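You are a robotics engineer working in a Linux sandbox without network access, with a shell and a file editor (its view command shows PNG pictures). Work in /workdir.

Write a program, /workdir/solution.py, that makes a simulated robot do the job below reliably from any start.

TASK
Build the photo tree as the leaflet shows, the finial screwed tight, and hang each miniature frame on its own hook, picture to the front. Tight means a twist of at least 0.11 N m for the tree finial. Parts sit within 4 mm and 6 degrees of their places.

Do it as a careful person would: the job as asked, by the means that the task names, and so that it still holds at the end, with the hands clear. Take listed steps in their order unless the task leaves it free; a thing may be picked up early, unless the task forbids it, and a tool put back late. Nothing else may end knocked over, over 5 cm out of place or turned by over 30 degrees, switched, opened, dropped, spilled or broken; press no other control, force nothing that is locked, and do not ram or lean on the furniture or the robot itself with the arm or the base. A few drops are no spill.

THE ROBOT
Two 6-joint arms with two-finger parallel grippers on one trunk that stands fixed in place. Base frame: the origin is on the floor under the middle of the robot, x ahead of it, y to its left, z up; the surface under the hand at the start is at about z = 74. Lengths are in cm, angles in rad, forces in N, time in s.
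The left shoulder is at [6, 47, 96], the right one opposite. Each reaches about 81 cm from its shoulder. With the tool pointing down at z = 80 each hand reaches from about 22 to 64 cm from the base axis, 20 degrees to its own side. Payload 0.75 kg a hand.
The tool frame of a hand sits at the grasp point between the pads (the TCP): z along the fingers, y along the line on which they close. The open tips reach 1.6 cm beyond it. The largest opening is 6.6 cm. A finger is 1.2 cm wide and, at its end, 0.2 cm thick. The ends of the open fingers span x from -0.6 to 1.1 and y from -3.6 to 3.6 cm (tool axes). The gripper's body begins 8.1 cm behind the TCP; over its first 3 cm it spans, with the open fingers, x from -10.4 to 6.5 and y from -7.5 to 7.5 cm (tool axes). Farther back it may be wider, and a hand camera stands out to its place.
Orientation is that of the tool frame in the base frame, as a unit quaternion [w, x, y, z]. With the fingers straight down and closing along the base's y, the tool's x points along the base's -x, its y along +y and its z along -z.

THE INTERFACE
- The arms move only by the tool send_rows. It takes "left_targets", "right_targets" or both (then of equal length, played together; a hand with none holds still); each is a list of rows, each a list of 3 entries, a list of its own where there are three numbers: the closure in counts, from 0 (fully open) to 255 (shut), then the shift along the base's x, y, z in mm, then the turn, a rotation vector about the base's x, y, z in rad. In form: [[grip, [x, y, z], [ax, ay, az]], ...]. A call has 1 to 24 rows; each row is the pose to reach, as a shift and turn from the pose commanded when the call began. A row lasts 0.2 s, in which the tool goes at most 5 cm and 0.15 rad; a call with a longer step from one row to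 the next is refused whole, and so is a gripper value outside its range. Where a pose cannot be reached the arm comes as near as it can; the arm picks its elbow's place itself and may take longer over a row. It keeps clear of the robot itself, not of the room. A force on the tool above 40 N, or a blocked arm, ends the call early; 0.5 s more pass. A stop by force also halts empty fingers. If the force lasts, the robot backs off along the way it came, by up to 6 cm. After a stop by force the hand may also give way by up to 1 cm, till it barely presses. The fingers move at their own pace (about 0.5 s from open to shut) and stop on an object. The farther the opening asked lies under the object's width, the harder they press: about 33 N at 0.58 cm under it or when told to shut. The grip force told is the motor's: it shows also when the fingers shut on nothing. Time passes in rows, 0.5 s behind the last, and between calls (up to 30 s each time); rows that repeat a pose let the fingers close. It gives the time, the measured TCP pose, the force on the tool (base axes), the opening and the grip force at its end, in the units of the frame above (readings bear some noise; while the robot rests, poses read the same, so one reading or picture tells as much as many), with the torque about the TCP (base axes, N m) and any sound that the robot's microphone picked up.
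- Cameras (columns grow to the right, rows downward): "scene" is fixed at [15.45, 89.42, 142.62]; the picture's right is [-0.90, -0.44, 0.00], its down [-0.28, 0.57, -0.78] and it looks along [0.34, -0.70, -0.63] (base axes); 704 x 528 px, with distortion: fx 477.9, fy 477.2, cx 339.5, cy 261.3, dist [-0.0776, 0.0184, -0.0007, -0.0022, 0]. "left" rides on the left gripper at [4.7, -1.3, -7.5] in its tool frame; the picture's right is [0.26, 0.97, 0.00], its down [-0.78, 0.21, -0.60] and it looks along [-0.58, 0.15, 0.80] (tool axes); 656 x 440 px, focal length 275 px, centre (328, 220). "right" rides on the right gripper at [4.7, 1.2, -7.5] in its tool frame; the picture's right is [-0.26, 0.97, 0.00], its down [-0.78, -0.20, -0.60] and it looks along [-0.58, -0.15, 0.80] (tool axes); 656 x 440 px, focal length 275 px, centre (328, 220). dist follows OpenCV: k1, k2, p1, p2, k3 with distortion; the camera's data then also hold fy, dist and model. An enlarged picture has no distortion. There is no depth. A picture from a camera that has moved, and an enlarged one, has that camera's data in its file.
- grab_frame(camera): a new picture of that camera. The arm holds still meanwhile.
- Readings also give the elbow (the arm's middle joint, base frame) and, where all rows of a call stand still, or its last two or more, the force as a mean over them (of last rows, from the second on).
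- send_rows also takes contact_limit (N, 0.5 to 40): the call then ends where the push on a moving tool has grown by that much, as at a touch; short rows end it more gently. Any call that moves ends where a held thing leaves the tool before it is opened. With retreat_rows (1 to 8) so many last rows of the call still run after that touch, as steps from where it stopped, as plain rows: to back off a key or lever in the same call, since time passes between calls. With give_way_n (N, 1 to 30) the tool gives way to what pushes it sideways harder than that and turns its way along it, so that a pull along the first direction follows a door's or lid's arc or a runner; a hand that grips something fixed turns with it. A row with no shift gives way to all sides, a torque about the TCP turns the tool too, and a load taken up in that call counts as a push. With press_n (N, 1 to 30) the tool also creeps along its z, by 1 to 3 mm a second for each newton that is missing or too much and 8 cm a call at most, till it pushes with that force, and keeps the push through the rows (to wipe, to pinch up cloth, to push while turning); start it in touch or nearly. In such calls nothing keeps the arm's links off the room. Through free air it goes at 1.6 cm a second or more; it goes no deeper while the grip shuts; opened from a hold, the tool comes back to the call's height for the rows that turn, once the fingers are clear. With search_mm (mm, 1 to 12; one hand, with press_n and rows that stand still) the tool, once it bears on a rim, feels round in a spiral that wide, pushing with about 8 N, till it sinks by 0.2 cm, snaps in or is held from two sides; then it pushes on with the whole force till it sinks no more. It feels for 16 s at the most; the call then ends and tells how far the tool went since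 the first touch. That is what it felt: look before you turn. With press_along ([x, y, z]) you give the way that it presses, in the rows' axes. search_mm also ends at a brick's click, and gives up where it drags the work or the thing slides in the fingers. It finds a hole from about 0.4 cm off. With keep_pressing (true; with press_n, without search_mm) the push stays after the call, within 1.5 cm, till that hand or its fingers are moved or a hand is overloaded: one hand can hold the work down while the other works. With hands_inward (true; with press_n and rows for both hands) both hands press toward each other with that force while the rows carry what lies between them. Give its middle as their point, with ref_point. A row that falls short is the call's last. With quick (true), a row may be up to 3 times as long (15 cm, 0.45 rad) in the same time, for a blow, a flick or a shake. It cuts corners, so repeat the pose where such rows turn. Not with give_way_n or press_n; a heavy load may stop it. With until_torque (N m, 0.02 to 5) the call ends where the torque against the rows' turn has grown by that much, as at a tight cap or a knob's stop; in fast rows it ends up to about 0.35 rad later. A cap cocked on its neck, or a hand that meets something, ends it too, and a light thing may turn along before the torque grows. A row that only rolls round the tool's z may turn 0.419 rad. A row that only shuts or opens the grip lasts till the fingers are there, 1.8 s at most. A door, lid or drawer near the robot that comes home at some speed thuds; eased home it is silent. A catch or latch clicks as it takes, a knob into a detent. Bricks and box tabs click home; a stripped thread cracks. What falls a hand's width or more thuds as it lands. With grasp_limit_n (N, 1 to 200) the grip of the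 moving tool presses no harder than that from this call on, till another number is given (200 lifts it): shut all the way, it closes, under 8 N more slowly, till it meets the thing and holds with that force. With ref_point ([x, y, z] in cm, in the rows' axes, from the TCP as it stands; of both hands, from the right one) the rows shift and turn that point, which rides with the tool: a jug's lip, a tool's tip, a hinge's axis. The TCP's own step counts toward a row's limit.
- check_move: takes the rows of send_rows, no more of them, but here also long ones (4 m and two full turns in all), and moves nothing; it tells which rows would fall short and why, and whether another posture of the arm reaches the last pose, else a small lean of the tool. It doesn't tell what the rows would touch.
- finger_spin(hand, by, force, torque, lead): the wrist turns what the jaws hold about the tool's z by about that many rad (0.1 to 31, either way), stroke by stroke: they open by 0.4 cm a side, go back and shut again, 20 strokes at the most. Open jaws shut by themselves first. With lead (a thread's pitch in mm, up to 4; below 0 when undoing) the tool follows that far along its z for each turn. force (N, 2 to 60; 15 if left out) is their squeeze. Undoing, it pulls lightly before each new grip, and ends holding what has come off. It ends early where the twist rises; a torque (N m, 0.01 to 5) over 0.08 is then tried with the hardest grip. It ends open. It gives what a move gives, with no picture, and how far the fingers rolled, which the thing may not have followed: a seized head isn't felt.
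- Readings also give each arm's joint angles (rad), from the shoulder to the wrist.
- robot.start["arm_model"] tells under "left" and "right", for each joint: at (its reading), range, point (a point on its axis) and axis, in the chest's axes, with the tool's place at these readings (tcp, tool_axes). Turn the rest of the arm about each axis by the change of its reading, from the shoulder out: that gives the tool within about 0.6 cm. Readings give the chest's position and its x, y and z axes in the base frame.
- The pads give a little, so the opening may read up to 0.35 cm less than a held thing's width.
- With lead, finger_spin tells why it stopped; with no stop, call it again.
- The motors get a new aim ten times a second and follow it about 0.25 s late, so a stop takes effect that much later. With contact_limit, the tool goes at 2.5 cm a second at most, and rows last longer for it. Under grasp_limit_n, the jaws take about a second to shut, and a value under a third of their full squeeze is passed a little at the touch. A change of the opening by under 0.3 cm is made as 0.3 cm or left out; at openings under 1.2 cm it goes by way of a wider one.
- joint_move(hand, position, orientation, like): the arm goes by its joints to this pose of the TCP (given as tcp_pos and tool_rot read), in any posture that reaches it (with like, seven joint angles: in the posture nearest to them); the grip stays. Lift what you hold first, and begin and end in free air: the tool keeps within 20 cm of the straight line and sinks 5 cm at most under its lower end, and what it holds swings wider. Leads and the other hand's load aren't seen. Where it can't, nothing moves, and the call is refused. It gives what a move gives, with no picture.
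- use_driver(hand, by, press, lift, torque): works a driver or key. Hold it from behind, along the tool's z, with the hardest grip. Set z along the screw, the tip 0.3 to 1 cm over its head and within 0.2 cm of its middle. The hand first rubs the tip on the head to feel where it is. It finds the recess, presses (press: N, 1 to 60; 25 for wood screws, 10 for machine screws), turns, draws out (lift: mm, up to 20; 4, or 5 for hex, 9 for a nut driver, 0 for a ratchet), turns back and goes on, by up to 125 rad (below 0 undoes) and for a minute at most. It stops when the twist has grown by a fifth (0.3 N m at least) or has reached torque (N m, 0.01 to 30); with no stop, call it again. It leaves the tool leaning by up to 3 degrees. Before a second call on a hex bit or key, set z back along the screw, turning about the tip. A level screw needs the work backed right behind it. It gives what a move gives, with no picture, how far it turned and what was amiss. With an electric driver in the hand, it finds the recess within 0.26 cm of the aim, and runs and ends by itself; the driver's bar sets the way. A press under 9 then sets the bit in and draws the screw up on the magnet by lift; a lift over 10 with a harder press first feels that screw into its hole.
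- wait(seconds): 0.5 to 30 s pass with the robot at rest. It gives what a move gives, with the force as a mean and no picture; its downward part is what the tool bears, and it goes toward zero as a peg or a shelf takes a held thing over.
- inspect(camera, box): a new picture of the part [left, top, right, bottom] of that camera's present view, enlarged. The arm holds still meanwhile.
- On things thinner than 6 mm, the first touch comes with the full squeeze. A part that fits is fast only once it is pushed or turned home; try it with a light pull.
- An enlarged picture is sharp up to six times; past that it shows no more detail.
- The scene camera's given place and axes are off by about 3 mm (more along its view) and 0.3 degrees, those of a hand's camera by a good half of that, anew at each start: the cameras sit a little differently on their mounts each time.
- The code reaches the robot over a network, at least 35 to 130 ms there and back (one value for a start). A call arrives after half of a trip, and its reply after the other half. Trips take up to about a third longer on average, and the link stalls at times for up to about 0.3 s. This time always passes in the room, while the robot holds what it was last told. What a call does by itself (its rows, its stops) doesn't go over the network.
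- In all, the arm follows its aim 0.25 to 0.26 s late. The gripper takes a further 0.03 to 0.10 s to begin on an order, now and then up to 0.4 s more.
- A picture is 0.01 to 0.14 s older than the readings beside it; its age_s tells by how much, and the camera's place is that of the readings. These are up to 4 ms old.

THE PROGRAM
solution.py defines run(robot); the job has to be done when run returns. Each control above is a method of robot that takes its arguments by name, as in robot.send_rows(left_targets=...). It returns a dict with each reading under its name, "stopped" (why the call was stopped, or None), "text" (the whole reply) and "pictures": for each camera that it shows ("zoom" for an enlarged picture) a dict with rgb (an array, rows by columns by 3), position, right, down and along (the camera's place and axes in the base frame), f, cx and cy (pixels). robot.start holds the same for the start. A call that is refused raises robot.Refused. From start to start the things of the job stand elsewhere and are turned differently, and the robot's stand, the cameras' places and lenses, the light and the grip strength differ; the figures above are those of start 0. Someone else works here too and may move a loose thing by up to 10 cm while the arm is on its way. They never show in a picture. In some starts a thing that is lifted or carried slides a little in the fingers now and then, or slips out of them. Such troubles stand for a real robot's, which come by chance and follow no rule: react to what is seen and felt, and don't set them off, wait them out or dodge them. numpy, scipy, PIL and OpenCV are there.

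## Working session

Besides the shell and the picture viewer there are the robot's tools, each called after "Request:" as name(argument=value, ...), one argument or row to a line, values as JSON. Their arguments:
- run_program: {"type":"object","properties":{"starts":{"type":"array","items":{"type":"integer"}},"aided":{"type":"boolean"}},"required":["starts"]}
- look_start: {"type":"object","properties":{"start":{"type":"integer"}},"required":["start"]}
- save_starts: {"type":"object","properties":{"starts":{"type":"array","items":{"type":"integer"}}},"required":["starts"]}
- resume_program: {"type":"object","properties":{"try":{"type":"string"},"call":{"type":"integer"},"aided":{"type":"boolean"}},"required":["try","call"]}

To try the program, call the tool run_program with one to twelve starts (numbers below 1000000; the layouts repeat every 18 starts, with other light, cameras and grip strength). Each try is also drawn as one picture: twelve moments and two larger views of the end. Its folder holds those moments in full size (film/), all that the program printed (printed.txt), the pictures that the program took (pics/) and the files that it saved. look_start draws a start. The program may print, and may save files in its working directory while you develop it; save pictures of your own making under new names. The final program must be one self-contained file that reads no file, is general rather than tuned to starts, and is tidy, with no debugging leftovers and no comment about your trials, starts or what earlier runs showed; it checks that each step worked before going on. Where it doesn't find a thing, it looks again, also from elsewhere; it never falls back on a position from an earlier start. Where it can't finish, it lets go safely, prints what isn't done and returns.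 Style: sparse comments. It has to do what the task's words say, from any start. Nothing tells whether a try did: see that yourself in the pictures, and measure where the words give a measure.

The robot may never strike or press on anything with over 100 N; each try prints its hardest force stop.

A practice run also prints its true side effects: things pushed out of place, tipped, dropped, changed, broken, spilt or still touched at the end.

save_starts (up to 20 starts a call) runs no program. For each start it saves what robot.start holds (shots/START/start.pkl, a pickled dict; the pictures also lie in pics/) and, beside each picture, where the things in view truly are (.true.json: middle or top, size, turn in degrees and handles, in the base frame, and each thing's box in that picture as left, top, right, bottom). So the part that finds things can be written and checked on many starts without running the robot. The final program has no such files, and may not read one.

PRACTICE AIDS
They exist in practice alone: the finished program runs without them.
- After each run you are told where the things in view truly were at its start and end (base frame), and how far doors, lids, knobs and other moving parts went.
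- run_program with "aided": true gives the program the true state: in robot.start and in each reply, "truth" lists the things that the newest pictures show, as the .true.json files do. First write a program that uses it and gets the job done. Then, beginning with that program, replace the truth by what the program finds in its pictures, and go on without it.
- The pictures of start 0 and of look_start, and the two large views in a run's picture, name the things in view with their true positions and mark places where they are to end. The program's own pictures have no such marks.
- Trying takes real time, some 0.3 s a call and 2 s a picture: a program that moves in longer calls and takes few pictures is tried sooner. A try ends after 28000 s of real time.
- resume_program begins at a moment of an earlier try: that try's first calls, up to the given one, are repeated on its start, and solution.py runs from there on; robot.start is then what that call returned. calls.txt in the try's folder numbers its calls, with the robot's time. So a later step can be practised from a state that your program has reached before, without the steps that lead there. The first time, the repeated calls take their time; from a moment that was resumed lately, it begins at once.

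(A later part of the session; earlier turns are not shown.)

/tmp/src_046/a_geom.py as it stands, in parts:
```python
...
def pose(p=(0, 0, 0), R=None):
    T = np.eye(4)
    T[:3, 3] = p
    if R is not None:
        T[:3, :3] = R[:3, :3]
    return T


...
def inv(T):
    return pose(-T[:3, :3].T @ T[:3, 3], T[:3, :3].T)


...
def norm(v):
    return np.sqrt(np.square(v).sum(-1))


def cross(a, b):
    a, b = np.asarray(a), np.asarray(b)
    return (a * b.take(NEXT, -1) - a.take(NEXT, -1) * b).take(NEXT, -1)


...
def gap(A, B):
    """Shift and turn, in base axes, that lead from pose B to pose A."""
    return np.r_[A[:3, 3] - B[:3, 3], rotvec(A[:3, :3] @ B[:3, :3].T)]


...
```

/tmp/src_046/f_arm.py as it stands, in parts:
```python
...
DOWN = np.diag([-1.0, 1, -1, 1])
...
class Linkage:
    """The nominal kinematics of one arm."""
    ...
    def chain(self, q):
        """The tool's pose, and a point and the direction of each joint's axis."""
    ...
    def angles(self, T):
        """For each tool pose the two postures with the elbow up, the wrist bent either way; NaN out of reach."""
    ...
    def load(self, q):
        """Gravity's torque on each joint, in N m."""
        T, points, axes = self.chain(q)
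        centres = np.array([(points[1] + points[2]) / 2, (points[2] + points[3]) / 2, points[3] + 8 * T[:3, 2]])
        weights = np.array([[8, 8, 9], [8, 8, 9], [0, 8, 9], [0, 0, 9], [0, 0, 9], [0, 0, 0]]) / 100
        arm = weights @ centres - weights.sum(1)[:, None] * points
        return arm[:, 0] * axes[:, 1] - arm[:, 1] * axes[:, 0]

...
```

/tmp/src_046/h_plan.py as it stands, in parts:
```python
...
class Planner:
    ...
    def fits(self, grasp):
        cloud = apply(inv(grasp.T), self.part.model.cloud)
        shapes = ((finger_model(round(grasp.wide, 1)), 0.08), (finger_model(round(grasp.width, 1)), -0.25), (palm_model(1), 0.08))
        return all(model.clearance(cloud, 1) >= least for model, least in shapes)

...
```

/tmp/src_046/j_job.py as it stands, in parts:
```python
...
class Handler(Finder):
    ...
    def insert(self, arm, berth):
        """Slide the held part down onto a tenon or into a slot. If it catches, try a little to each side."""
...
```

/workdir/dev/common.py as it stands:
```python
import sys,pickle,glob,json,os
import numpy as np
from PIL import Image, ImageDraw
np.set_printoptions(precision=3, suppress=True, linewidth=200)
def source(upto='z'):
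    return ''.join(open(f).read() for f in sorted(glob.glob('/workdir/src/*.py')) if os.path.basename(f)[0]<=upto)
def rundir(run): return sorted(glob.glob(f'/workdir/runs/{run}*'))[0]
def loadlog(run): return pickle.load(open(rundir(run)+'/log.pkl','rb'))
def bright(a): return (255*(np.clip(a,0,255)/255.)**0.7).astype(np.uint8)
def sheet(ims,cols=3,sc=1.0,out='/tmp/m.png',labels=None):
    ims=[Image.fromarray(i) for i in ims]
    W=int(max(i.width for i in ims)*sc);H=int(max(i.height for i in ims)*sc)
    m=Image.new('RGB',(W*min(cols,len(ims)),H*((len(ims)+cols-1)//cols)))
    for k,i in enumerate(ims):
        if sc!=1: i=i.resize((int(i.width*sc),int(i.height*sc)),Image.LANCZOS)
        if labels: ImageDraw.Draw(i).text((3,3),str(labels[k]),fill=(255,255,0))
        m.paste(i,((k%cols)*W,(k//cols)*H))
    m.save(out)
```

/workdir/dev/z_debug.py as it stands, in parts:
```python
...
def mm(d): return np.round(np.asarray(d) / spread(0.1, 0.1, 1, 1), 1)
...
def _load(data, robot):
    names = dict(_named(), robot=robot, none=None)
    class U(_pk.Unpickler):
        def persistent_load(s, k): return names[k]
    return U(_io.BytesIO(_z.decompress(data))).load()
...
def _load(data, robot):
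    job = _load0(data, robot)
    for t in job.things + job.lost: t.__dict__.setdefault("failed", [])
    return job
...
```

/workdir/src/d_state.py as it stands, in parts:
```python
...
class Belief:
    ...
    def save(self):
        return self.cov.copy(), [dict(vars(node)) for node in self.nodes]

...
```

```bash
cd /workdir && awk -F'[][]' '$2>=740' runs/047_start84/notes.txt | grep -v "confirm\|review\|SNAP\|measure\|twists\|in hand" | cut -c1-150 | head -90
```

```text
[745] plan red right ('hook', array([35.6, 18.1, 84.9])) [-1.    0.    0.    0.    0.87 -0.5 ] 7.2
[761] gripped red 5.07 5.2 [ 0.9  0.6  0.7 -0.2 -0.1 -0.1]
[765] plan red right ('hook', array([35.6, 18.1, 84.9])) [-1.    0.   -0.    0.    0.87 -0.5 ] 7.0
[783] tree [-0.21 -0.03] [-1.39  1.83 -0.53] [0.72 0.74 0.78]
[786] left red 0.63 [ 0.  -0.   0.2 -0.7 -0.2 -0.5]
[786] plan red left goal [-1.    0.    0.    0.    0.67 -0.74] 0.7
[802] gripped red 5.1 5.2 [-0.4  0.5  0.4 -0.1 -0.1  0. ]
[806] tree [ 0.07 -0.02] [-1.32  1.86 -0.31] [0.67 0.74 0.88]
[812] plan red left goal [-1.    0.   -0.01  0.01  0.67 -0.75] 0.3
[832] tree [-1.21 -0.32] [-0.95  2.61 -0.14] [0.49 0.71 0.75]
[834] DISTRUST left 0.44 0.63
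[835] left red 0.38 [ 0.9 -1.  -3.5  0.3 -1.4 -0.2]
[835] plan blue right goal [ 1.    0.    0.    0.    0.74 -0.67] 3.1
[850] gripped blue 5.1 5.2 [ 0.8  0.3  0.4  0.2 -0.2 -0.2]
[854] plan blue right goal [ 1.   -0.01 -0.02 -0.01  0.75 -0.66] 0.6
[859] WEAK [('long', array([0.83, 0.8 , 0.31]))]
[861] tree [-1.58 -0.28] [-1.98  0.91 -1.41] [0.5  0.66 0.71]
[880] tree [ 0.03 -0.03] [-2.   -0.05 -1.72] [0.32 0.43 0.54]
[882] tree [ 0.1  -0.02] [-2.01  0.39 -2.  ] [0.58 0.69 0.7 ]
[885] left blue 0.63 [-0.7 -1.7 -0.  -0.6  0.5  0.2]
[885] plan green right goal [-1.    0.    0.    0.    0.91 -0.41] 2.5
[898] gripped green 5.1 5.2 [-0.5  0.2 -0.   0.  -0.   0.2]
[902] plan green right goal [-1.   -0.01  0.   -0.01  0.91 -0.42] 1.9
[920] tree [-1.96 -1.03] [-2.09 -0.01 -3.08] [0.68 0.69 0.7 ]
[923] WEAK [('green', array([0.66, 0.52, 0.22]))]
[925] tree [-2.03 -1.17] [-2.09 -0.1  -2.84] [0.71 0.72 0.72]
[928] left green 0.68 [ 0.  -3.3 -0.1  0.1  0.   7.5]
[928] plan yellow right goal [-1.    0.    0.    0.    0.67 -0.74] 2.4
[938] gripped yellow 5.1 5.2 [ 0.4  0.1  0.4  0.2 -0.  -0.1]
[941] plan yellow right goal [-1.   -0.01  0.01 -0.01  0.66 -0.75] 2.3
[960] tree [-1.87 -1.63] [-2.2  -0.23 -2.35] [0.51 0.68 0.71]
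[963] left yellow 0.61 [-0.7  0.2 -1.4  0.1  1.1 -0.6]
[963] plan white right goal [-1.    0.    0.    0.    0.87 -0.5 ] 1.5
[974] gripped white 5.07 5.2 [-0.4  0.2  0.5  0.2 -0.   0.1]
[978] plan white right goal [-1.    0.   -0.    0.    0.88 -0.48] 1.0
[996] tree [-2.18 -2.03] [-2.17 -0.36 -2.85] [0.72 0.73 0.74]
[999] left white 0.65 [-0.2 -4.5 -0.5  0.6  0.1 -0.5]
[999] plan purple right goal [-1.    0.    0.    0.    0.67 -0.74] 2.4
[1009] gripped purple 5.1 5.2 [0.3 0.7 0.6 0.3 0.1 0.1]
[1012] plan purple right goal [-1.   -0.01  0.01 -0.01  0.66 -0.75] 2.1
[1030] tree [-2.17 -2.13] [-2.22 -0.32 -2.56] [0.67 0.72 0.73]
[1033] left purple 0.62 [-0.9 -0.5  0.3 -0.1  0.7 -0.8]
[1038] tree [-2.17 -2.11] [-2.13 -0.24 -2.42] [0.67 0.73 0.73]
[1046] FINAL [-2.16 -2.12] [-2.13 -0.19 -2.57] [[-0.0, 1.0], [1.0, 1.0], [-2.0, 7.0], [-2.0, -3.0], [-3.0, -0.0], [-1.0, -1.0]] 15
[1058] gripped finial 2.44 2.56 [ 0.1 -0.1 -0.1 -0.  -0.1  0.1]
[1075] tree [ 0.05 -0.05] [-1.68  1.82  0.5 ] [0.71 0.73 0.73]
[1079] tree [ 0.09 -0.02] [-1.31  1.84  0.68] [0.65 0.71 0.72]
[1087] FINAL [ 0.12 -0.02] [-1.16  1.8   0.65] [[-4.0, 0.0], [-4.0, -0.0], [-4.0, 7.0], [10.0, 5.0], [-6.0, -1.0], [-1.0, 0.0]] 15
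[1087] straighten blue [-0.4 -3.6 -0.1 -0.9  0.1 -0. ] right 0.5429566109403596
[1099] gripped blue 5.07 5.2 [-0.2 -0.   0.5 -0.1  0.1  0.2]
[1110] tree [ 0.12 -0.01] [-0.93  2.14  1.15] [0.67 0.69 0.72]
[1113] left blue 0.58 [-0.4 -0.3  0.2 -0.4  0.4  0.4]
[1113] straighten green [ 0.7 -5.3 -0.5 -0.3 -0.6  5. ] left 1.7878667663524448
[1127] gripped green 5.1 5.2 [ 0.7  0.9  0.3 -0.1  0.1 -0. ]
[1137] tree [ 0.06 -0.  ] [-0.96  0.87 -0.27] [0.71 0.72 0.72]
[1140] left green 0.64 [-0.1 -2.9 -0.  -0.1  0.   1.3]
[1140] straighten yellow [-0.4 11.2  1.1  3.5 -0.5  5.6] right 1.6245090823481254
[1153] DISTRUST right 0.54 0.56
[1157] gripped yellow 4.89 5.2 [-0.2  0.9  0.8  0.3 -0.   0.1]
[1159] DISTRUST right 0.59 0.59
[1167] tree [ 0.06 -2.17] [-1.7  -0.86 -2.03] [0.38 0.66 0.69]
[1169] DISTRUST right 0.52 0.59
[1170] left yellow 0.52 [-0.1 -8.6 -0.6 -0.5  0.1 -1.5]
[1170] straighten white [-0.2 -8.   0.5  0.2 -0.8 -0.3] right 1.4153207382542663
[1181] gripped white 5.07 5.2 [ 0.5  0.5 -0.1 -0.   0.2 -0.1]
[1191] tree [-0.06 -2.22] [-1.75 -0.64 -2.02] [0.68 0.71 0.74]
[1194] left white 0.65 [-0.2  0.4 -0.   1.7  0.  -0.8]
[1194] straighten purple [-0.2 -8.6 -0.5 -0.3  0.1 -0.3] right 1.3959475760006175
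[1204] gripped purple 5.07 5.2 [-0.8 -0.2 -0.2  0.1  0.   0.1]
[1214] tree [-0.16 -2.2 ] [-1.66 -0.81 -2.09] [0.69 0.7  0.71]
[1217] left purple 0.55 [ 0.5 -0.1 -0.1  0.8 -0.3  0.8]
[1222] tree [-0.15 -2.19] [-1.66 -0.56 -2.06] [0.66 0.7  0.7 ]
[1230] FINAL [-0.13 -2.19] [-1.73 -0.65 -2.15] [[0.0, 1.0], [-1.0, 9.0], [-8.0, -0.0], [-8.0, -0.0], [-8.0, -0.0], [-0.0, 0.0]] 15
[1244] gripped finial 2.47 2.56 [-1.4  0.6  0.4  0.2  0.2 -0.2]
[1254] tree [ 0.05 -0.04] [-1.79 -0.26 -0.78] [0.73 0.74 0.8 ]
[1258] tree [ 0.11 -0.  ] [-1.63 -0.42 -0.77] [0.66 0.68 0.69]
[1266] FINAL [0.11 0.  ] [-1.68 -0.43 -0.78] [[-4.0, 1.0], [-2.0, 5.0], [-8.0, -1.0], [-8.0, -0.0], [-8.0, -1.0], [-8.0, -0.0]] 15
[1266] straighten red [-0.3 -4.4 -0.  -2.1  0.1  0.6] left 4.656570388871702
[1280] gripped red 5.1 5.2 [-0.9  0.1 -0.6 -0.3 -0.1 -0.1]
[1291] tree [0.08 0.03] [-2.45 -1.25 -1.66] [0.66 0.68 0.69]
[1294] left red 0.62 [-0.8 -2.2  0.1 -0.   0.6  1. ]
[1294] straighten green [ 0.3 -8.3  0.3 -0.3 -0.3 -0.2] left 1.7778623426603104
[1307] gripped green 5.1 5.2 [-0.   1.  -0.9  0.1 -0.3 -0.1]
[1318] tree [0.05 0.03] [-2.21 -1.02 -1.44] [0.66 0.69 0.7 ]
[1321] left green 0.63 [ 0.2  0.2 -0.   0.8 -0.2  0.8]
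[1321] straighten yellow [ 1.1 -8.  -0.2  0.1 -1.1 -0.2] right 1.5320919356431764
[1338] gripped yellow 5.1 5.2 [-1.   0.5  0.  -0.  -0.2 -0.1]
[1348] tree [0.04 0.02] [-1.74  1.86  1.39] [0.61 0.67 0.69]
[1351] left yellow 0.56 [ 0.  -0.9  0.8  0.1  0.2 -2.1]
[1351] straighten white [-0.7 -8.1  0.6 -0.2  0.2 -0.3] right 2.202007091887377
```

```bash
cd /workdir && grep -h "FINAL" runs/046_*/notes.txt | cut -c1-160; grep -n "WEAK\|DISTRUST" runs/047_start60/notes.txt | cut -c1-120 | head -40
```

```text
[1021] FINAL [-0.01  0.02] [-1.16 -0.54 -1.35] [[0.0, 0.0], [-0.0, 0.0], [0.0, 0.0], [1.0, -0.0], [-0.0, 0.0], [-1.0, 0.0]] 15
[856] FINAL [-0.06 -0.05] [-1.49  0.49  0.31] [[4.0, -2.0], [-0.0, -1.0], [0.0, -1.0], [-0.0, -0.0], [-1.0, -0.0], [-2.0, 0.0]] 15
[911] FINAL [ 0.03 -0.02] [0.96 1.54 0.04] [[3.0, -2.0], [-2.0, -0.0], [-1.0, 0.0], [-0.0, -1.0], [1.0, -1.0], [-1.0, 0.0]] 15
[977] FINAL [ 0.04 -0.03] [3.73 2.45 0.75] [[-1.0, -1.0], [-0.0, -0.0], [1.0, -0.0], [-0.0, -1.0], [-1.0, -0.0], [-1.0, -1.0]] 15
[1025] FINAL [0.08 0.01] [ 0.   -0.36  0.55] [[-1.0, -0.0], [-0.0, 0.0], [-2.0, 2.0], [0.0, 0.0], [-8.0, -9.0], [-6.0, -0.0]] 15
[1099] FINAL [0.03 0.03] [ 0.05 -0.14  0.95] [[-1.0, -0.0], [-0.0, 0.0], [-2.0, 2.0], [0.0, -0.0], [1.0, -0.0], [-1.0, -0.0]] 15
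[998] FINAL [-2.21 -2.14] [-0.02 -1.67 -4.1 ] [[5.0, 0.0], [4.0, -0.0], [-3.0, 5.0], [2.0, -1.0], [2.0, 0.0], [0.0, -1.0]] 15
[1032] FINAL [ 0.01 -0.01] [ 0.43 -1.09 -0.41] [[0.0, -0.0], [0.0, -1.0], [-6.0, 3.0], [-1.0, -1.0], [-1.0, -0.0], [-1.0, -1.0]] 15
[1068] FINAL [ 0.02 -0.02] [-0.03 -4.65 -4.71] [[0.0, -0.0], [0.0, -0.0], [-6.0, 3.0], [-1.0, -1.0], [-2.0, -0.0], [-1.0, -0.0]] 15
[1106] FINAL [-0.03 -0.06] [0.71 0.59 0.73] [[1.0, -0.0], [0.0, -0.0], [-6.0, 2.0], [-1.0, -1.0], [-2.0, -0.0], [-1.0, -1.0]] 15
[1143] FINAL [-0.02 -0.06] [ 0.37 -1.8  -1.79] [[1.0, -0.0], [0.0, -1.0], [-4.0, 2.0], [-1.0, -1.0], [-2.0, -0.0], [-1.0, -0.0]] 15
[1037] FINAL [ 0.03 -0.1 ] [-0.76 -0.08 -0.78] [[1.0, -0.0], [-2.0, -0.0], [-0.0, -0.0], [1.0, -0.0], [0.0, -0.0], [0.0, -0.0]] 15
[978] FINAL [-0.1   0.03] [1.12 2.32 1.84] [[3.0, -2.0], [-2.0, -1.0], [-0.0, -1.0], [0.0, -1.0], [1.0, -0.0], [-1.0, -0.0]] 15
[908] FINAL [ 0.02 -0.03] [-0.76 -2.71 -1.09] [[1.0, -0.0], [-0.0, -0.0], [-2.0, 3.0], [0.0, -2.0], [1.0, -0.0], [0.0, -0.0]] 15
[908] FINAL [ 0.04 -0.07] [-0.09 -1.96 -2.42] [[-1.0, -0.0], [0.0, -0.0], [-2.0, 0.0], [-1.0, -7.0], [-0.0, 0.0], [-1.0, 0.0]] 15
[948] FINAL [-0.04 -0.06] [ 0.49 -0.27 -2.49] [[-1.0, -0.0], [0.0, -0.0], [-5.0, 0.0], [-1.0, 0.0], [-1.0, 0.0], [-1.0, 0.0]] 15
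[989] FINAL [-0.03 -0.04] [ 0.2  -1.72 -3.95] [[-1.0, -0.0], [0.0, -1.0], [-2.0, 1.0], [-1.0, -0.0], [-0.0, -0.0], [-0.0, 0.0]] 15
[1021] FINAL [-0.   -0.04] [ 0.25 -1.64 -0.03] [[-1.0, -0.0], [0.0, -0.0], [-2.0, 1.0], [-1.0, -0.0], [0.0, -0.0], [-2.0, 0.0]] 15
16:[31] DISTRUST left 0.4 0.43
19:[36] DISTRUST left 0.3 0.35
85:[140] DISTRUST left 0.4 0.53
86:[141] DISTRUST left 0.28 0.52
87:[141] WEAK [('foot', array([0.37, 0.28]))]
88:[142] DISTRUST left 0.44 0.7
119:[196] WEAK [('lower trunk', array([0.73, 0.77, 0.34]))]
120:[199] WEAK [('lower trunk', array([0.75, 0.82, 0.32]))]
173:[294] DISTRUST left 0.59 0.65
196:[335] WEAK [('upper trunk', array([0.41, 0.3 ]))]
287:[529] WEAK [('plate', array([0.82, 0.3 ]))]
294:[540] WEAK [('plate', array([0.84, 0.33]))]
295:[543] WEAK [('plate', array([0.76, 0.81, 0.31]))]
296:[546] WEAK [('plate', array([0.77, 0.83, 0.12]))]
298:[549] WEAK [('plate', array([0.88, 0.14]))]
299:[552] WEAK [('plate', array([0.79, 0.85, 0.11]))]
300:[555] WEAK [('plate', array([0.76, 0.83, 0.13]))]
302:[558] WEAK [('plate', array([0.88, 0.16]))]
303:[561] WEAK [('plate', array([0.79, 0.86, 0.12]))]
304:[564] WEAK [('plate', array([0.78, 0.86, 0.13]))]
306:[567] WEAK [('plate', array([0.89, 0.11]))]
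307:[570] WEAK [('plate', array([0.76, 0.86, 0.15]))]
308:[573] WEAK [('plate', array([0.76, 0.83, 0.16]))]
310:[576] WEAK [('plate', array([0.89, 0.14]))]
311:[579] WEAK [('plate', array([0.76, 0.87, 0.16]))]
312:[582] WEAK [('plate', array([0.76, 0.84, 0.13]))]
314:[585] WEAK [('plate', array([0.87, 0.16]))]
315:[588] WEAK [('plate', array([0.76, 0.86, 0.15]))]
316:[591] WEAK [('plate', array([0.79, 0.83, 0.13]))]
318:[594] WEAK [('plate', array([0.91, 0.18]))]
319:[597] WEAK [('plate', array([0.79, 0.88, 0.16]))]
320:[600] WEAK [('plate', array([0.82, 0.9 , 0.17]))]
329:[616] DISTRUST left 0.56 0.7
336:[630] DISTRUST left 0.56 0.73
433:[957] DISTRUST right 0.6 0.6
```

```bash
cd /workdir && sed -n '10,24p' runs/047_start60/notes.txt | cut -c1-200; sed -n '78,92p' runs/047_start60/notes.txt | cut -c1-200; C=3 S=0.75 python3 dev/show.py 047_start60 29 31 34 36 548 549
```

```text
[11] pinned frame board [ 50.3 -35.2  74.8] -87 0 [0.62]
[15] locks [0.74]
[17] calibrated {'red': '0.73', 'blue': '0.82', 'green': '0.71', 'yellow': '0.82', 'white': '0.73', 'purple': '0.77', 'plate': '0.92', 'frame ': '0.73'} [  6.  -1.  -0.  -8. -14. -20.]
[20] locks [0.73]
[22] calibrated {'red': '0.70', 'blue': '0.81', 'green': '0.67', 'white': '0.78', 'plate': '0.93', 'frame ': '0.66'} [  4.   0.  -2.  -6. -13. -22.]
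[29] locks [0.35 0.34 0.34 0.34 0.35 0.34]
[31] DISTRUST left 0.4 0.43
[31] calibrated {'upper ': '0.35', 'thread': '0.39', 'branch': '0.43'} [-24.  -6.  -6. -44.   5. -54.]
[34] locks [0.3  0.3  0.31 0.31 0.3  0.3 ]
[36] DISTRUST left 0.3 0.35
[36] calibrated {'lower ': '0.40', 'upper ': '0.33', 'branch': '0.27'} [-24.  -6.  -7. -42.   3. -56.]
[39] stock [0.22 0.27 0.38] []
[42] candidate foot [55.1 -3.1 74. ] 0.75 scene
[46] rests ['0:0.56', '0:0.56'] 2
[46] pinned foot [55.1 -3.  75.8] -90 0 [0.84, 0.82]
[131] rests ['1:0.59', '107:0.43', '107:0.41', '107:0.42', '1:0.59', '0:0.41b', '0:0.61b'] 2
[131] pinned threaded trunk [48.6 18.4 78.9] -94 0 [0.81, 0.17]
[131] RELOCATE foot
[134] candidate foot [47.7  1.9 74. ] 0.76 scene
[138] rests ['0:0.52', '0:0.52'] 2
[138] pinned foot [47.7  1.9 75.8] -84 0 [0.83, 0.48]
[138] SNAP foot
[140] DISTRUST left 0.4 0.53
[141] DISTRUST left 0.28 0.52
[141] WEAK [('foot', array([0.37, 0.28]))]
[142] DISTRUST left 0.44 0.7
[143] confirm foot 0.78 [6.8 8.2 0. ]
[143] TROUBLE Trouble('the foot has moved')  grip:1942 < drag:2347 < place_foot:2380 < work:2501 < build:2525
[143] SNAP trouble
[147] review {'upper': '0.33', 'foot': '0.35'}
```

View /tmp/m.png

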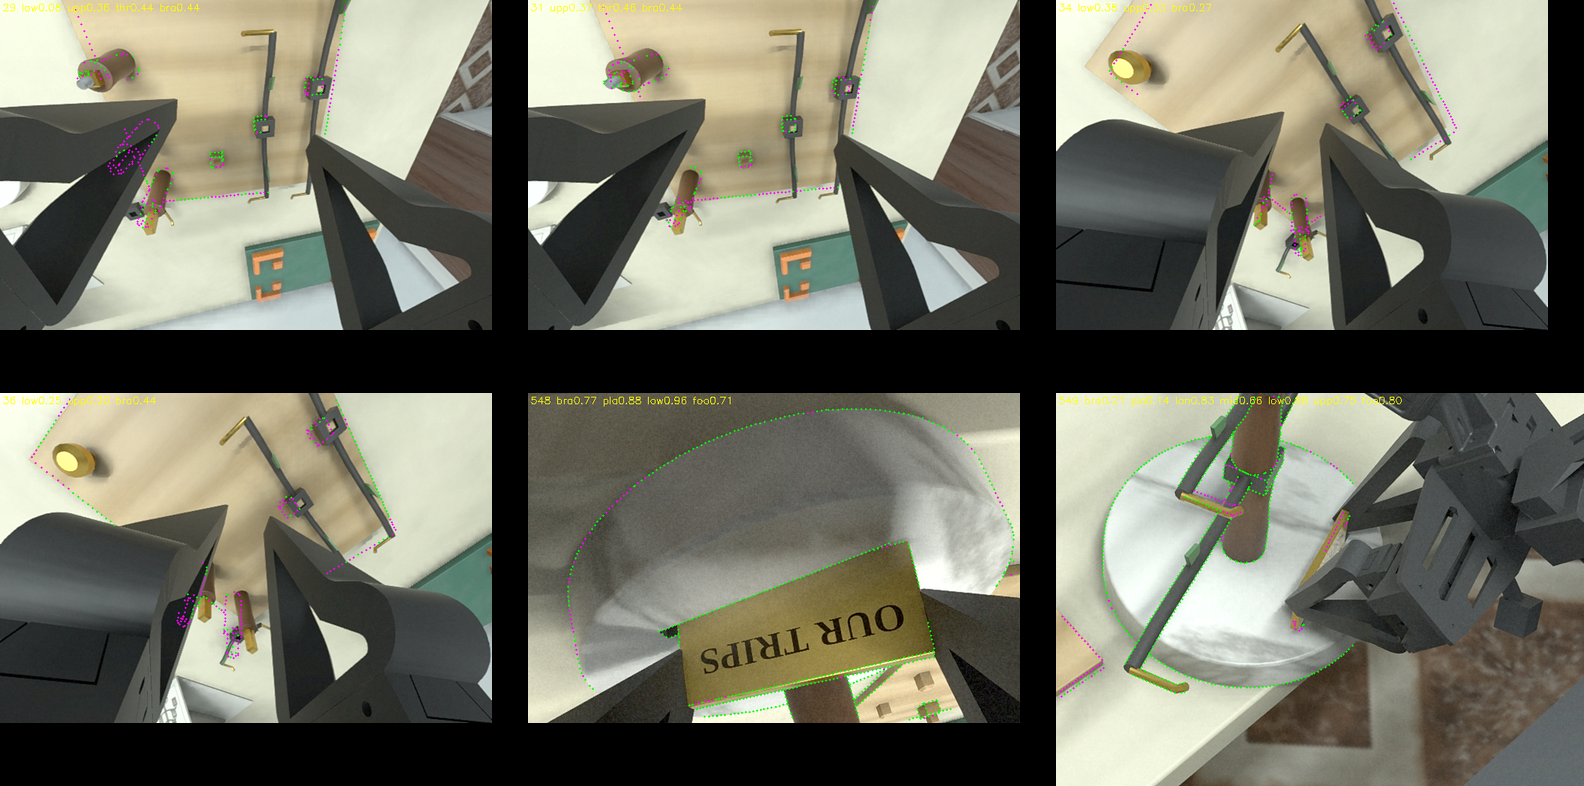

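```bash
cd /workdir && sed -n '1,10p' runs/047_start60/notes.txt | cut -c1-200; sed -n '22,45p' runs/047_start60/notes.txt | cut -c1-160; C=3 S=0.75 python3 dev/show.py 047_start60 8 9 10
```

```text
[8] candidate branch board [52.5 27.7 74. ] 0.81 scene
[9] rests ['0:0.79', '0:0.79'] 1
[9] align [0. 0.]
[9] stock [0.77 0.54 0.78] [('low', 0), ('upp', 1), ('thr', 2)]
[9] pinned branch board [52.5 27.6 74.9] -94 0 [0.64]
[10] candidate frame board [ 50.1 -34.8  74. ] 0.81 scene
[11] rests ['0:0.79', '0:0.79'] 1
[11] align [0. 0.]
[11] stock [0.74 0.73 0.77 0.75 0.55 0.76 0.78] [('red', 1), ('blu', 3), ('gre', 2), ('yel', 4), ('whi', 5), ('pur', 0), ('pla', 6)]
[11] pinned frame board [ 50.3 -35.2  74.8] -87 0 [0.62]
[42] candidate foot [55.1 -3.1 74. ] 0.75 scene
[46] rests ['0:0.56', '0:0.56'] 2
[46] pinned foot [55.1 -3.  75.8] -90 0 [0.84, 0.82]
[48] edge [29.5  -2.96] [55.16 -2.93]
[51] candidate long [54.4 37.1 74.2] 0.89 scene
[56] rests ['3:0.81', '5:0.63', '151:0.58', '169:0.68', '2:0.78', '0:0.88b', '0:0.80b'] 2
[56] pinned long [53.2 36.7 77.7] -4 1 [0.81, 0.5]
[59] candidate middle [58.2 30.8 73.9] 0.84 scene
[64] rests ['3:0.67', '8:0.54', '145:0.47', '164:0.55', '5:0.64', '0:0.74b'] 2
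[64] pinned middle [57.1 30.3 77.2] -4 0 [0.81, 0.34]
[68] candidate short [67.5 11.7 74.3] 0.73 scene
[69] rests ['1:0.82', '13:0.62', '108:0.51', '171:0.44', '2:0.82'] 1
[69] pinned short [68.4 11.7 75.9] 97 0 [0.77]
[70] candidate finial [39.7 19.7 74.6] 0.85 scene
[74] rests ['9:0.73', '55:0.54', '42:0.63', '152:0.64', '175:0.65', '8:0.73'] 2
[74] pinned finial [39.5 20.  76.9] 93 4 [0.62, 0.35]
[77] candidate lower trunk [55.9 17.7 74.1] 0.84 scene
[82] rests ['1:0.63', '96:0.53', '98:0.52', '97:0.54', '0:0.54', '0:0.57b', '0:0.65b', '0:0.51b'] 2
[82] pinned lower trunk [62.5 17.4 79.2] -94 0 [0.85, 0.2]
[85] candidate upper trunk [56.  17.7 74. ] 0.84 scene
[90] rests ['1:0.55', '101:0.45', '104:0.46', '101:0.47', '1:0.53', '0:0.57b', '0:0.37b', '0:0.50b'] 2
[90] candidate upper trunk [55.5 17.9 74.6] 0.78 scene
[92] rests ['7:0.83', '94:0.51', '91:0.53', '90:0.51', '7:0.84', '0:0.85b', '0:0.37b', '0:0.65b'] 1
[92] pinned upper trunk [55.9 18.5 79.4] -96 6 [0.79]
```

View /tmp/m.png

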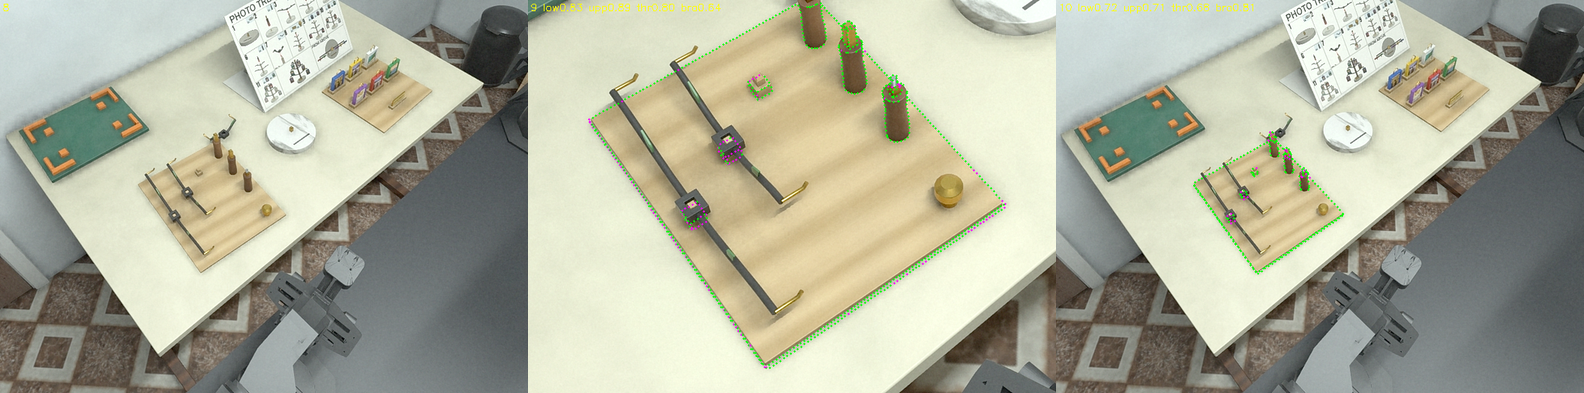

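```bash
cd /workdir && sed -n 1,110p src/f_arm.py; cat > /tmp/errs.py <<'E'
import sys,types; sys.path.insert(0,'/workdir/dev')
from replay import *
from replay import _load
np.set_printoptions(precision=1)
for d in sorted(glob.glob('/workdir/runs/04[67]_*')):
    snaps=pickle.load(open(d+'/fits.pkl','rb'))[2]; job=_load(snaps[max(snaps)],types.SimpleNamespace())
    print(d[-7:],*[f"{np.round(a.error*1000).astype(int).tolist()} {mm(gap(a.camera.local,a.mount)).tolist()}" for a in job.arms],sep=' | ')
E
python3 /tmp/errs.py
```

```text
# ---------------------------------------------------------------- the arms

UPPER, ELBOW_OFFSET, FORE, WRIST = 30.0, 5.955, 30.0, 19.97
LOW = np.array([-1.6, -1.7, 0.36, -2.95, -1.72, -2.95])
HIGH = np.array([2.2, 1.15, 2.95, 2.95, 2.12, 2.95])
LEVER = np.array([45.0, 50.0, 35.0, 12.0, 20.0, 8.0])
DOWN = np.diag([-1.0, 1, -1, 1])
COUNTS = ((0, 0.99, 1.9, 3.51, 4.99, OPEN), (255, 215, 180, 120, 60, 0))


def about_y(a):
    c, s = np.cos(a), np.sin(a)
    return np.array([[c, 0, s], [0, 1, 0], [-s, 0, c]])


def about_z(a):
    c, s = np.cos(a), np.sin(a)
    return np.array([[c, -s, 0], [s, c, 0], [0, 0, 1]])


def facing(yaw, pitch):
    """Fingers down, then leaned by `pitch` degrees toward the heading `yaw`."""
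    return turn(Z, yaw) @ turn(Y, -pitch) @ DOWN


class Linkage:
    """The nominal kinematics of one arm."""

    def __init__(self, side):
        self.side, self.shoulder = side, np.array([6.0, 47.0 * side, 96.0])

    def chain(self, q):
        """The tool's pose, and a point and the direction of each joint's axis."""
        R1 = about_z(-self.side * q[0])
        R3 = R1 @ about_y(q[1] + q[2])
        R4 = R3 @ about_z(-self.side * q[3])
        R6 = R4 @ about_y(q[4]) @ about_z(-self.side * q[5])
        elbow = self.shoulder + R1 @ about_y(q[1]) @ (ELBOW_OFFSET, 0, UPPER)
        wrist = elbow + FORE * R3[:, 2]
        points = np.array([self.shoulder, self.shoulder, elbow, wrist, wrist, wrist])
        axes = np.array([-self.side * Z, R1[:, 1], R1[:, 1], -self.side * R3[:, 2], R4[:, 1], -self.side * R6[:, 2]])
        return pose(wrist + WRIST * R6[:, 2], R6), points, axes

    def angles(self, T):
        """For each tool pose the two postures with the elbow up, the wrist bent either way; NaN out of reach."""
        x, y, h = np.moveaxis(T[..., :3, 3] - WRIST * T[..., :3, 2] - self.shoulder, -1, 0)
        r, upper = np.hypot(x, y), np.hypot(UPPER, ELBOW_OFFSET)
        cos = (r * r + h * h - upper ** 2 - FORE ** 2) / (2 * upper * FORE)
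        bend = np.arccos(np.where(abs(cos) < 1, cos, np.nan))
        heading, lead = np.arctan2(y, x), np.arctan2(ELBOW_OFFSET, UPPER)
        lift = np.arctan2(r, h) - np.arctan2(FORE * np.sin(bend), upper + FORE * cos)
        c, s, cp, sp = np.cos(heading), np.sin(heading), np.cos(lift + bend), np.sin(lift + bend)
        forearm = np.stack([np.stack(v, -1) for v in ((c * cp, s * cp, -sp), (-s, c, 0 * c), (c * sp, s * sp, cp))], -2)
        M = forearm @ T[..., :3, :3]
        roll, spin = np.arctan2(M[..., 1, 2], M[..., 0, 2]), np.arctan2(M[..., 2, 1], -M[..., 2, 0])
        q = np.stack([-self.side * heading, lift - lead, bend + lead, -self.side * roll,
                      np.arccos(np.clip(M[..., 2, 2], -1, 1)), -self.side * spin], -1)
        return np.stack([q, q * (1, 1, 1, 1, -1, 1) - np.copysign((0, 0, 0, np.pi, 0, np.pi), q)], -2)

    def strain(self, T):
        """A cost for working in these postures. It grows toward the joints' limits and toward a straight wrist."""
        q = self.angles(T)
        room = np.minimum(q - LOW, HIGH - q)
        room[..., 4] = np.minimum(room[..., 4], abs(q[..., 4]) - 0.14)
        cost = np.maximum(1 - room / (0.3, 0.3, 0.5, 0.3, 0.3, 0.3), 0) ** 2 @ (2, 2, 6, 2, 2, 2)
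        return np.where((room > 0).all(-1), cost + 0.1 * abs(q[..., 3]) + 0.1 * abs(q[..., 5]), np.inf)

    def load(self, q):
        """Gravity's torque on each joint, in N m."""
        T, points, axes = self.chain(q)
        centres = np.array([(points[1] + points[2]) / 2, (points[2] + points[3]) / 2, points[3] + 8 * T[:3, 2]])
        weights = np.array([[8, 8, 9], [8, 8, 9], [0, 8, 9], [0, 0, 9], [0, 0, 9], [0, 0, 0]]) / 100
        arm = weights @ centres - weights.sum(1)[:, None] * points
        return arm[:, 0] * axes[:, 1] - arm[:, 1] * axes[:, 0]

    def balls(self, q):
        """Centres and radii of spheres round the links, the last three round the hand."""
        T, points, _ = self.chain(q)
        t = np.linspace(0, 1, 7)[:, None]
        centres = np.vstack([points[1] + t * (points[2] - points[1]), points[2] + t[1:] * (points[3] - points[2]),
                             apply(T, [(0, 0, -16), (-1.5, 0, -10), (0, 0, -3)])])
        return centres, np.array([7, 5, 4, 4, 4, 5, 6, 6, 5, 4.5, 4.5, 5, 4.5, 5.5, 9.5, 6])


class Arm(Linkage):
    """An arm whose joints stick, sag and read a little wrong. `T` is where its tool truly is."""

    WOBBLE = np.array([2.0, 2.5, 2.5, 4.0, 4.0, 4.0]) / 1000
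    NOISE = np.array([0.5, 0.5, 0.6, 0.8, 0.8, 0.8]) / 1000

    def __init__(self, robot, belief, name):
        super().__init__(1 if name == "left" else -1)
        self.robot, self.belief, self.name = robot, belief, name
        # Joint offsets, joint flex under gravity, the shoulder's place, and what changes from move to move.
        sigma = np.r_[np.full(6, 0.03), 0, 0.002, 0.004, 0.01, 0.01, 0, np.full(3, 0.25), self.WOBBLE]
        self.error, self.at = np.zeros(len(sigma)), belief.add(self, sigma)
        self.slack, self.count, self.held, self.dropped = np.zeros(6), 0, None, False
        self.read(robot.start)
        self.command, self.astray = self.aim(), True
        self.mount = inv(self.T) @ camera_pose(robot.start["pictures"][name])
        self.camera = Thing(belief, name, None, self, self.mount, spread(0.15, 0.15, 0.25, 0.25))
        self.fingers = Thing(belief, "fingers", None, self, np.eye(4), spread(0.02, 0.02, 0.1, 0.1))

    def read(self, reply):
        self.q = np.delete(reply[self.name + "_joint angles"], 2)
        self.opening, self.reply = reply[self.name + "_grip_width"], reply
        turned = Rotation.from_quat(np.roll(reply[self.name + "_tool_rot"], -1)).as_matrix()
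        self.refine(pose(reply[self.name + "_tcp_pos"], turned), 0.5)

    def refine(self, tool, turn_weight):
start54 | [-2, 2, 0, -3, 40, -71, 0, 0, 0, 2, -1, 0, 335, -97, 113, 0, 0, 0, 0, 0, 0] [-0.4, 0.4, -1.9, 0.1, -0.1, -0.1] | [-22, -4, 11, 79, 4, 47, 0, 0, -2, 1, 3, 0, 9, -505, 127, 0, 0, 0, 0, 0, 0] [-2.2, -1.2, 2.3, -0.0, -0.0, 0.0]
start55 | [-18, 5, -5, 54, -16, -42, 0, 0, 0, -10, -6, 0, -416, 158, 121, 0, 0, 0, 0, 0, 0] [0.6, -0.5, 0.4, -0.1, -0.1, -0.0] | [-4, -1, 5, 10, -23, 12, 0, 0, -1, 3, -3, 0, -344, -227, 59, 0, 0, 0, 0, 0, 0] [1.2, -0.0, -2.1, -0.1, -0.1, 0.0]
start56 | [10, 3, -7, -27, 28, 2, 0, 0, 0, 4, 1, 0, 499, -104, 68, 0, 0, 0, 0, 0, 0] [-1.1, -0.9, 1.7, 0.1, 0.1, -0.1] | [13, 0, 0, -50, 7, 62, 0, 1, 0, 1, -5, 0, 71, 190, 54, 0, 0, 0, 0, 0, 0] [0.5, -0.5, 0.5, 0.2, -0.1, -0.0]
start58 | [13, 4, -1, -33, -35, 33, 0, 0, 0, 0, 0, 0, -342, -37, 4, 0, 0, 0, 0, 0, 0] [-0.1, 0.1, -1.8, -0.1, 0.1, -0.0] | [4, 6, -5, -19, -31, 5, 0, 0, -1, 0, 0, 0, -549, -20, 43, 0, 0, 0, 0, 0, 0] [1.1, -1.0, -2.7, 0.2, -0.0, 0.2]
start64 | [-24, 1, -1, 72, 12, 8, 0, 0, -1, -4, 0, 0, 206, 153, 29, 0, 0, 0, 0, 0, 0] [2.3, 1.2, -4.0, -0.0, 0.0, -0.0] | [-27, -13, 7, 96, -21, -4, 0, 0, -1, 2, 8, 0, -244, -623, -171, 0, 0, 0, 0, 0, 0] [-2.0, -1.2, 2.4, -0.2, -0.1, 0.0]
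start67 | [-8, -9, -3, 21, -18, 33, 0, 1, 1, 3, 1, 0, 89, -311, 65, 0, 0, 0, 0, 0, 0] [-0.1, -1.0, -1.2, 0.1, 0.0, -0.1] | [-5, 1, -5, 26, -32, -21, 0, 0, 0, -1, -1, 0, -175, -719, 53, 0, 0, 0, 0, 0, 0] [2.9, -1.1, -1.6, -0.2, -0.2, 0.1]
start69 | [8, 5, -8, -16, 35, 18, 0, 0, -2, 7, 4, 0, 323, -67, 65, 0, 0, 0, 0, 0, 0] [0.2, 0.7, -0.6, 0.0, 0.1, -0.1] | [-5, -1, 1, 15, 4, -18, 0, 1, 0, -7, -2, 0, -91, -203, 110, 0, 0, 0, 0, 0, 0] [1.6, 0.2, -1.9, -0.2, -0.2, 0.0]
start70 | [-3, 3, 1, -5, 2, -32, 0, 0, 0, -5, -3, 0, -320, 145, 132, 0, 0, 0, 0, 0, 0] [0.7, 0.8, 0.6, -0.1, -0.0, -0.1] | [1, -8, 12, 9, -12, -70, 0, 0, -2, 3, 1, 0, -180, 85, 50, 0, 0, 0, 0, 0, 0] [-0.4, 1.8, -1.4, -0.0, -0.1, -0.1]
start71 | [-12, 0, 3, 30, 9, -20, 0, 0, -1, -2, 1, 0, 129, 39, 66, 0, 0, 0, 0, 0, 0] [2.8, -1.6, -3.1, 0.1, -0.1, 0.0] | [-6, 3, 0, 17, -12, -48, 0, 0, 0, -4, -12, 0, -114, -301, 127, 0, 0, 0, 0, 0, 0] [-0.3, -1.2, 0.8, 0.1, -0.1, 0.1]
start75 | [-17, 0, 2, 31, 10, -11, 0, 0, -1, -2, 0, 0, -221, -23, 92, 0, 0, 0, 0, 0, 0] [1.0, 0.7, -2.6, 0.1, 0.1, -0.2] | [27, 4, 6, -75, -14, -43, 0, 0, -1, 10, -4, 0, -56, 166, 178, 0, 0, 0, 0, 0, 0] [-0.5, -1.8, 0.4, -0.2, 0.1, -0.0]
start59 | [-7, -2, 9, 21, -20, -8, 0, 0, 0, -4, -7, 0, 14, 287, 153, 0, 0, 0, 0, 0, 0] [-0.5, 2.6, -2.2, 0.1, 0.1, -0.3] | [6, 4, -10, -20, 20, 46, 0, 0, -1, 7, 4, 0, 246, 187, -35, 0, 0, 0, 0, 0, 0] [-0.2, 1.3, -0.0, -0.0, -0.1, 0.0]
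start60 | [56, 41, -11, -164, -5, 80, 0, -2, -2, -1, 2, 0, 55, -208, 370, 0, 0, 0, 0, 0, 0] [-0.5, 0.4, 0.3, -0.2, -0.0, -0.1] | [5, 2, -2, -4, -12, -19, 0, 0, -1, 6, 4, 0, -68, 6, -74, 0, 0, 0, 0, 0, 0] [2.3, -0.0, -1.9, 0.1, 0.1, 0.1]
start61 | [5, 3, -3, -13, -32, 34, 0, 0, 0, -5, -4, 0, -608, -154, 93, 0, 0, 0, 0, 0, 0] [0.6, -0.8, -1.1, 0.1, -0.2, -0.0] | [3, 4, -1, -27, 19, -10, 0, 0, -1, 6, -4, 0, 161, 52, 170, 0, 0, 0, 0, 0, 0] [-2.4, -2.3, 0.6, 0.1, 0.3, -0.1]
start62 | [-3, 3, -6, 6, 8, -15, 0, 0, 0, -1, -2, 0, -67, 39, 29, 0, 0, 0, 0, 0, 0] [0.5, -0.9, -0.6, 0.1, 0.0, -0.2] | [22, 5, -1, -84, 14, 24, 0, 0, 0, 7, -5, 0, 200, 383, 131, 0, 0, 0, 0, 0, 0] [1.2, -1.3, 0.6, 0.3, -0.1, 0.0]
start63 | [-17, 1, 5, 45, 29, -22, 0, 0, -1, 3, 0, 0, -9, 443, 139, 0, 0, 0, 0, 0, 0] [1.1, 0.5, -2.6, -0.1, -0.1, -0.1] | [-4, 1, 4, 17, -7, 18, 0, 0, 0, -2, -5, 0, -256, 54, 157, 0, 0, 0, 0, 0, 0] [1.1, 0.3, -0.5, -0.1, 0.1, 0.0]
start65 | [-8, 5, -13, 25, 0, -46, 0, 0, 1, -1, -5, 0, -173, 79, -6, 0, 0, 0, 0, 0, 0] [0.5, 1.4, -1.2, -0.1, 0.1, 0.0] | [-10, 2, -2, 30, -46, 71, 0, 0, 0, 5, 4, 0, -678, -188, 81, 0, 0, 0, 0, 0, 0] [-2.4, -0.9, 2.8, 0.1, -0.1, -0.0]
start73 | [-17, 7, -3, 55, -16, -45, 0, 0, 0, -8, -4, 0, -113, 456, 204, 0, 0, 0, 0, 0, 0] [1.4, 1.3, -3.6, -0.0, 0.0, 0.1] | [-4, 1, 2, 10, -20, 15, 0, 0, 0, 0, -3, 0, -62, -42, 134, 0, 0, 0, 0, 0, 0] [-0.4, 0.0, -0.0, 0.0, -0.2, 0.2]
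start76 | [11, 6, -3, -34, -37, 35, 0, 0, 0, 0, -2, 0, -142, -47, 150, 0, 0, 0, 0, 0, 0] [1.2, 1.3, -2.4, 0.2, 0.0, -0.1] | [4, 8, -12, -19, -29, 1, 0, 0, 0, -3, -7, 0, -262, 112, 39, 0, 0, 0, 0, 0, 0] [1.3, -2.8, -0.7, 0.1, -0.1, 0.2]
start84 | [-21, -10, 11, 57, -28, -16, 0, 0, -2, 4, 1, 0, -155, 329, 92, 0, 0, 0, 0, 0, 0] [3.2, -1.1, -1.7, -0.2, 0.1, 0.0] | [38, 6, -10, -107, -1, -21, 0, 1, 0, -3, -3, 0, 318, 385, 91, 0, 0, 0, 0, 0, 0] [2.5, 0.6, -1.5, 0.2, 0.0, 0.2]
start86 | [-3, -4, -1, 17, -11, -26, 0, 0, 0, 0, -2, 0, 119, 344, 45, 0, 0, 0, 0, 0, 0] [-3.0, 0.4, 2.4, 0.2, 0.0, -0.0] | [-19, -2, 6, 62, 6, 24, 0, 0, -1, 0, 1, 0, 363, -171, 23, 0, 0, 0, 0, 0, 0] [-0.4, -2.1, 0.2, -0.1, -0.0, 0.1]
```

```bash
cd /workdir && sed -n 110,175p src/f_arm.py; cat > /tmp/errs2.py <<'E'
import sys,types; sys.path.insert(0,'/workdir/dev')
from replay import *
from replay import _load
E=[]
for d in sorted(glob.glob('/workdir/runs/04[2367]_*')):
    snaps=pickle.load(open(d+'/fits.pkl','rb'))[2]
    if not snaps or max(snaps)<500: continue
    job=_load(snaps[max(snaps)],types.SimpleNamespace())
    E+=[a.error[:6] for a in job.arms]
E=np.array(E); np.save('/tmp/E.npy',E); print(len(E),E.std(0)); print(np.corrcoef(E.T)); w,v=np.linalg.eigh(E.T@E/len(E)); print(np.sqrt(w)*1000); print(v.T)
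L=Linkage(1)
for s0,s1 in((0.06,0.8),(0.06,1.2),(0.05,0.6),(0.07,1.0)):
  for P in ([(40,25,80)],[(45,30,80)],[(35,15,80),(50,35,80)]):
    H=np.eye(6)/s0**2
    for p in P:
        T,pts,ax=L.chain(L.angles(pose(p,DOWN))[0]); J=cross(ax,T[:3,3]-pts).T; H+=J.T@J/s1**2/len(P)
    m=np.sqrt(np.einsum('ij,jk,ik->i',E,H,E)); print(s0,s1,P,np.round(np.sqrt(np.diag(np.linalg.inv(H)))*1000),np.round(np.percentile(m,[50,90,97,100]),1))
print(np.round(np.percentile(norm(E/0.03),[50,90,97,100]),1))
E
python3 /tmp/errs2.py
```

```text
    def refine(self, tool, turn_weight):
        """Joint angles are rounded; the tool's pose tells them more finely."""
        T, points, axes = self.chain(self.q)
        weight = np.r_[np.full(3, 0.1), np.full(3, turn_weight)]
        J = np.vstack([cross(axes, T[:3, 3] - points).T, axes.T]) * weight[:, None]
        self.q = self.q + np.linalg.solve(J.T @ J + np.eye(6), J.T @ (gap(tool, T) * weight))
        self.frames = None

    def true_angles(self, q):
        return q + self.error[:6] + self.error[6:12] * self.load(q) + self.error[15:]

    def true_chain(self, q):
        T, points, axes = self.chain(self.true_angles(q))
        return pose(self.error[12:15]) @ T, points + self.error[12:15], axes

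    @property
    def T(self):
        self.frames = self.frames or self.true_chain(self.q)
        return self.frames[0]

    @property
    def bend(self):
        return int(self.true_angles(self.q)[4] < 0)

    def outline(self, eye, q=None):
        """The models that may hide things from this camera, each with its pose and a margin."""
        T, points, axes = self.true_chain(self.q if q is None else q)
        shapes = [(finger_model(round(self.opening, 1)), T, 0.15)]
        if eye is not self.camera:
            shapes += [(palm_model(self.side), T, 0.0), (ELBOW, pointing(points[2], axes[2]), 0.0)]
            shapes += [(LINK, pointing(a, b - a), 0.0) for a, b in ((points[1], points[2]), (points[2], points[3]))]
        return shapes

    def jacobian(self):
        _, points, axes = self.frames or self.true_chain(self.q)
        screws = np.vstack([cross(points, axes).T, axes.T])
        J = np.zeros((6, len(self.belief.cov)))
        J[:, self.at] = np.hstack([screws, screws * self.load(self.q), np.eye(6, 3), screws])
        return J

    def nudge(self, d):
        self.error, self.frames = self.error + d, None

    def posture(self, T, bend=None):
        """The joint readings at which the tool truly has this pose, the wrist bent as now unless told."""
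        angles = self.angles(pose(-self.error[12:15]) @ T)[self.bend if bend is None else bend]
        if not ((angles > LOW - 0.1) & (angles < HIGH + 0.1)).all():
            raise Trouble(f"the {self.name} arm cannot reach there")
        q = angles
        for _ in range(2):
            q = q + angles - self.true_angles(q)
        return q

    def play(self, q):
        """Per joint: how far it hangs below its aim, and half the width of the band in which it sticks."""
        load = self.load(q)
        return (np.array([0, 2.9, 0, 0, 0, 0]) * load / 1000,
                (np.array([2.2, 8, 5.5, 1.7, 2.2, 2]) + np.array([0, 1.45, 0, 0, 0, 0]) * abs(load)) / 1000)

    def aim(self):
        return self.q - self.play(self.q)[0] + self.slack

    def moved(self, reply, aim, command):
        before = self.q
        self.read(reply)
        self.shaken(norm((self.q - before) * LEVER))
72 [0.02 0.01 0.01 0.05 0.02 0.04]
[[ 1.    0.62 -0.33 -0.98  0.05  0.25]
 [ 0.62  1.   -0.6  -0.62  0.05  0.28]
 [-0.33 -0.6   1.    0.36 -0.08 -0.11]
 [-0.98 -0.62  0.36  1.   -0.11 -0.23]
 [ 0.05  0.05 -0.08 -0.11  1.   -0.18]
 [ 0.25  0.28 -0.11 -0.23 -0.18  1.  ]]
[ 2.69  3.98  6.9  19.85 35.21 57.5 ]
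[[ 0.94 -0.08 -0.11  0.3   0.04 -0.  ]
 [-0.12 -0.73 -0.67 -0.06 -0.03  0.01]
 [-0.05  0.68 -0.73  0.06  0.   -0.02]
 [ 0.07  0.02  0.01 -0.06 -0.98 -0.17]
 [ 0.06 -0.01 -0.   -0.22  0.18 -0.96]
 [-0.29 -0.07  0.04  0.92 -0.03 -0.24]]
0.06 0.8 [(40, 25, 80)] [26. 27. 35. 57. 51. 60.] [1.2 1.9 2.  3.7]
0.06 0.8 [(45, 30, 80)] [26. 26. 35. 57. 51. 60.] [1.2 1.9 2.  3.7]
0.06 0.8 [(35, 15, 80), (50, 35, 80)] [25. 26. 36. 57. 50. 60.] [1.2 1.9 2.  3.8]
0.06 1.2 [(40, 25, 80)] [31. 33. 38. 57. 53. 60.] [1.1 1.7 2.  3.5]
0.06 1.2 [(45, 30, 80)] [31. 33. 38. 57. 52. 60.] [1.1 1.7 2.  3.5]
0.06 1.2 [(35, 15, 80), (50, 35, 80)] [30. 32. 39. 57. 52. 60.] [1.1 1.7 2.  3.5]
0.05 0.6 [(40, 25, 80)] [21. 21. 28. 47. 42. 50.] [1.5 2.3 2.5 4.6]
0.05 0.6 [(45, 30, 80)] [21. 21. 29. 47. 42. 50.] [1.5 2.3 2.5 4.6]
0.05 0.6 [(35, 15, 80), (50, 35, 80)] [20. 21. 29. 47. 42. 50.] [1.5 2.3 2.5 4.7]
0.07 1.0 [(40, 25, 80)] [32. 33. 41. 66. 60. 70.] [1.1 1.6 1.7 3.1]
0.07 1.0 [(45, 30, 80)] [31. 32. 41. 66. 59. 70.] [1.1 1.6 1.7 3.2]
0.07 1.0 [(35, 15, 80), (50, 35, 80)] [30. 31. 42. 66. 59. 70.] [1.1 1.6 1.7 3.2]
[1.9 3.2 4.  6.5]
```

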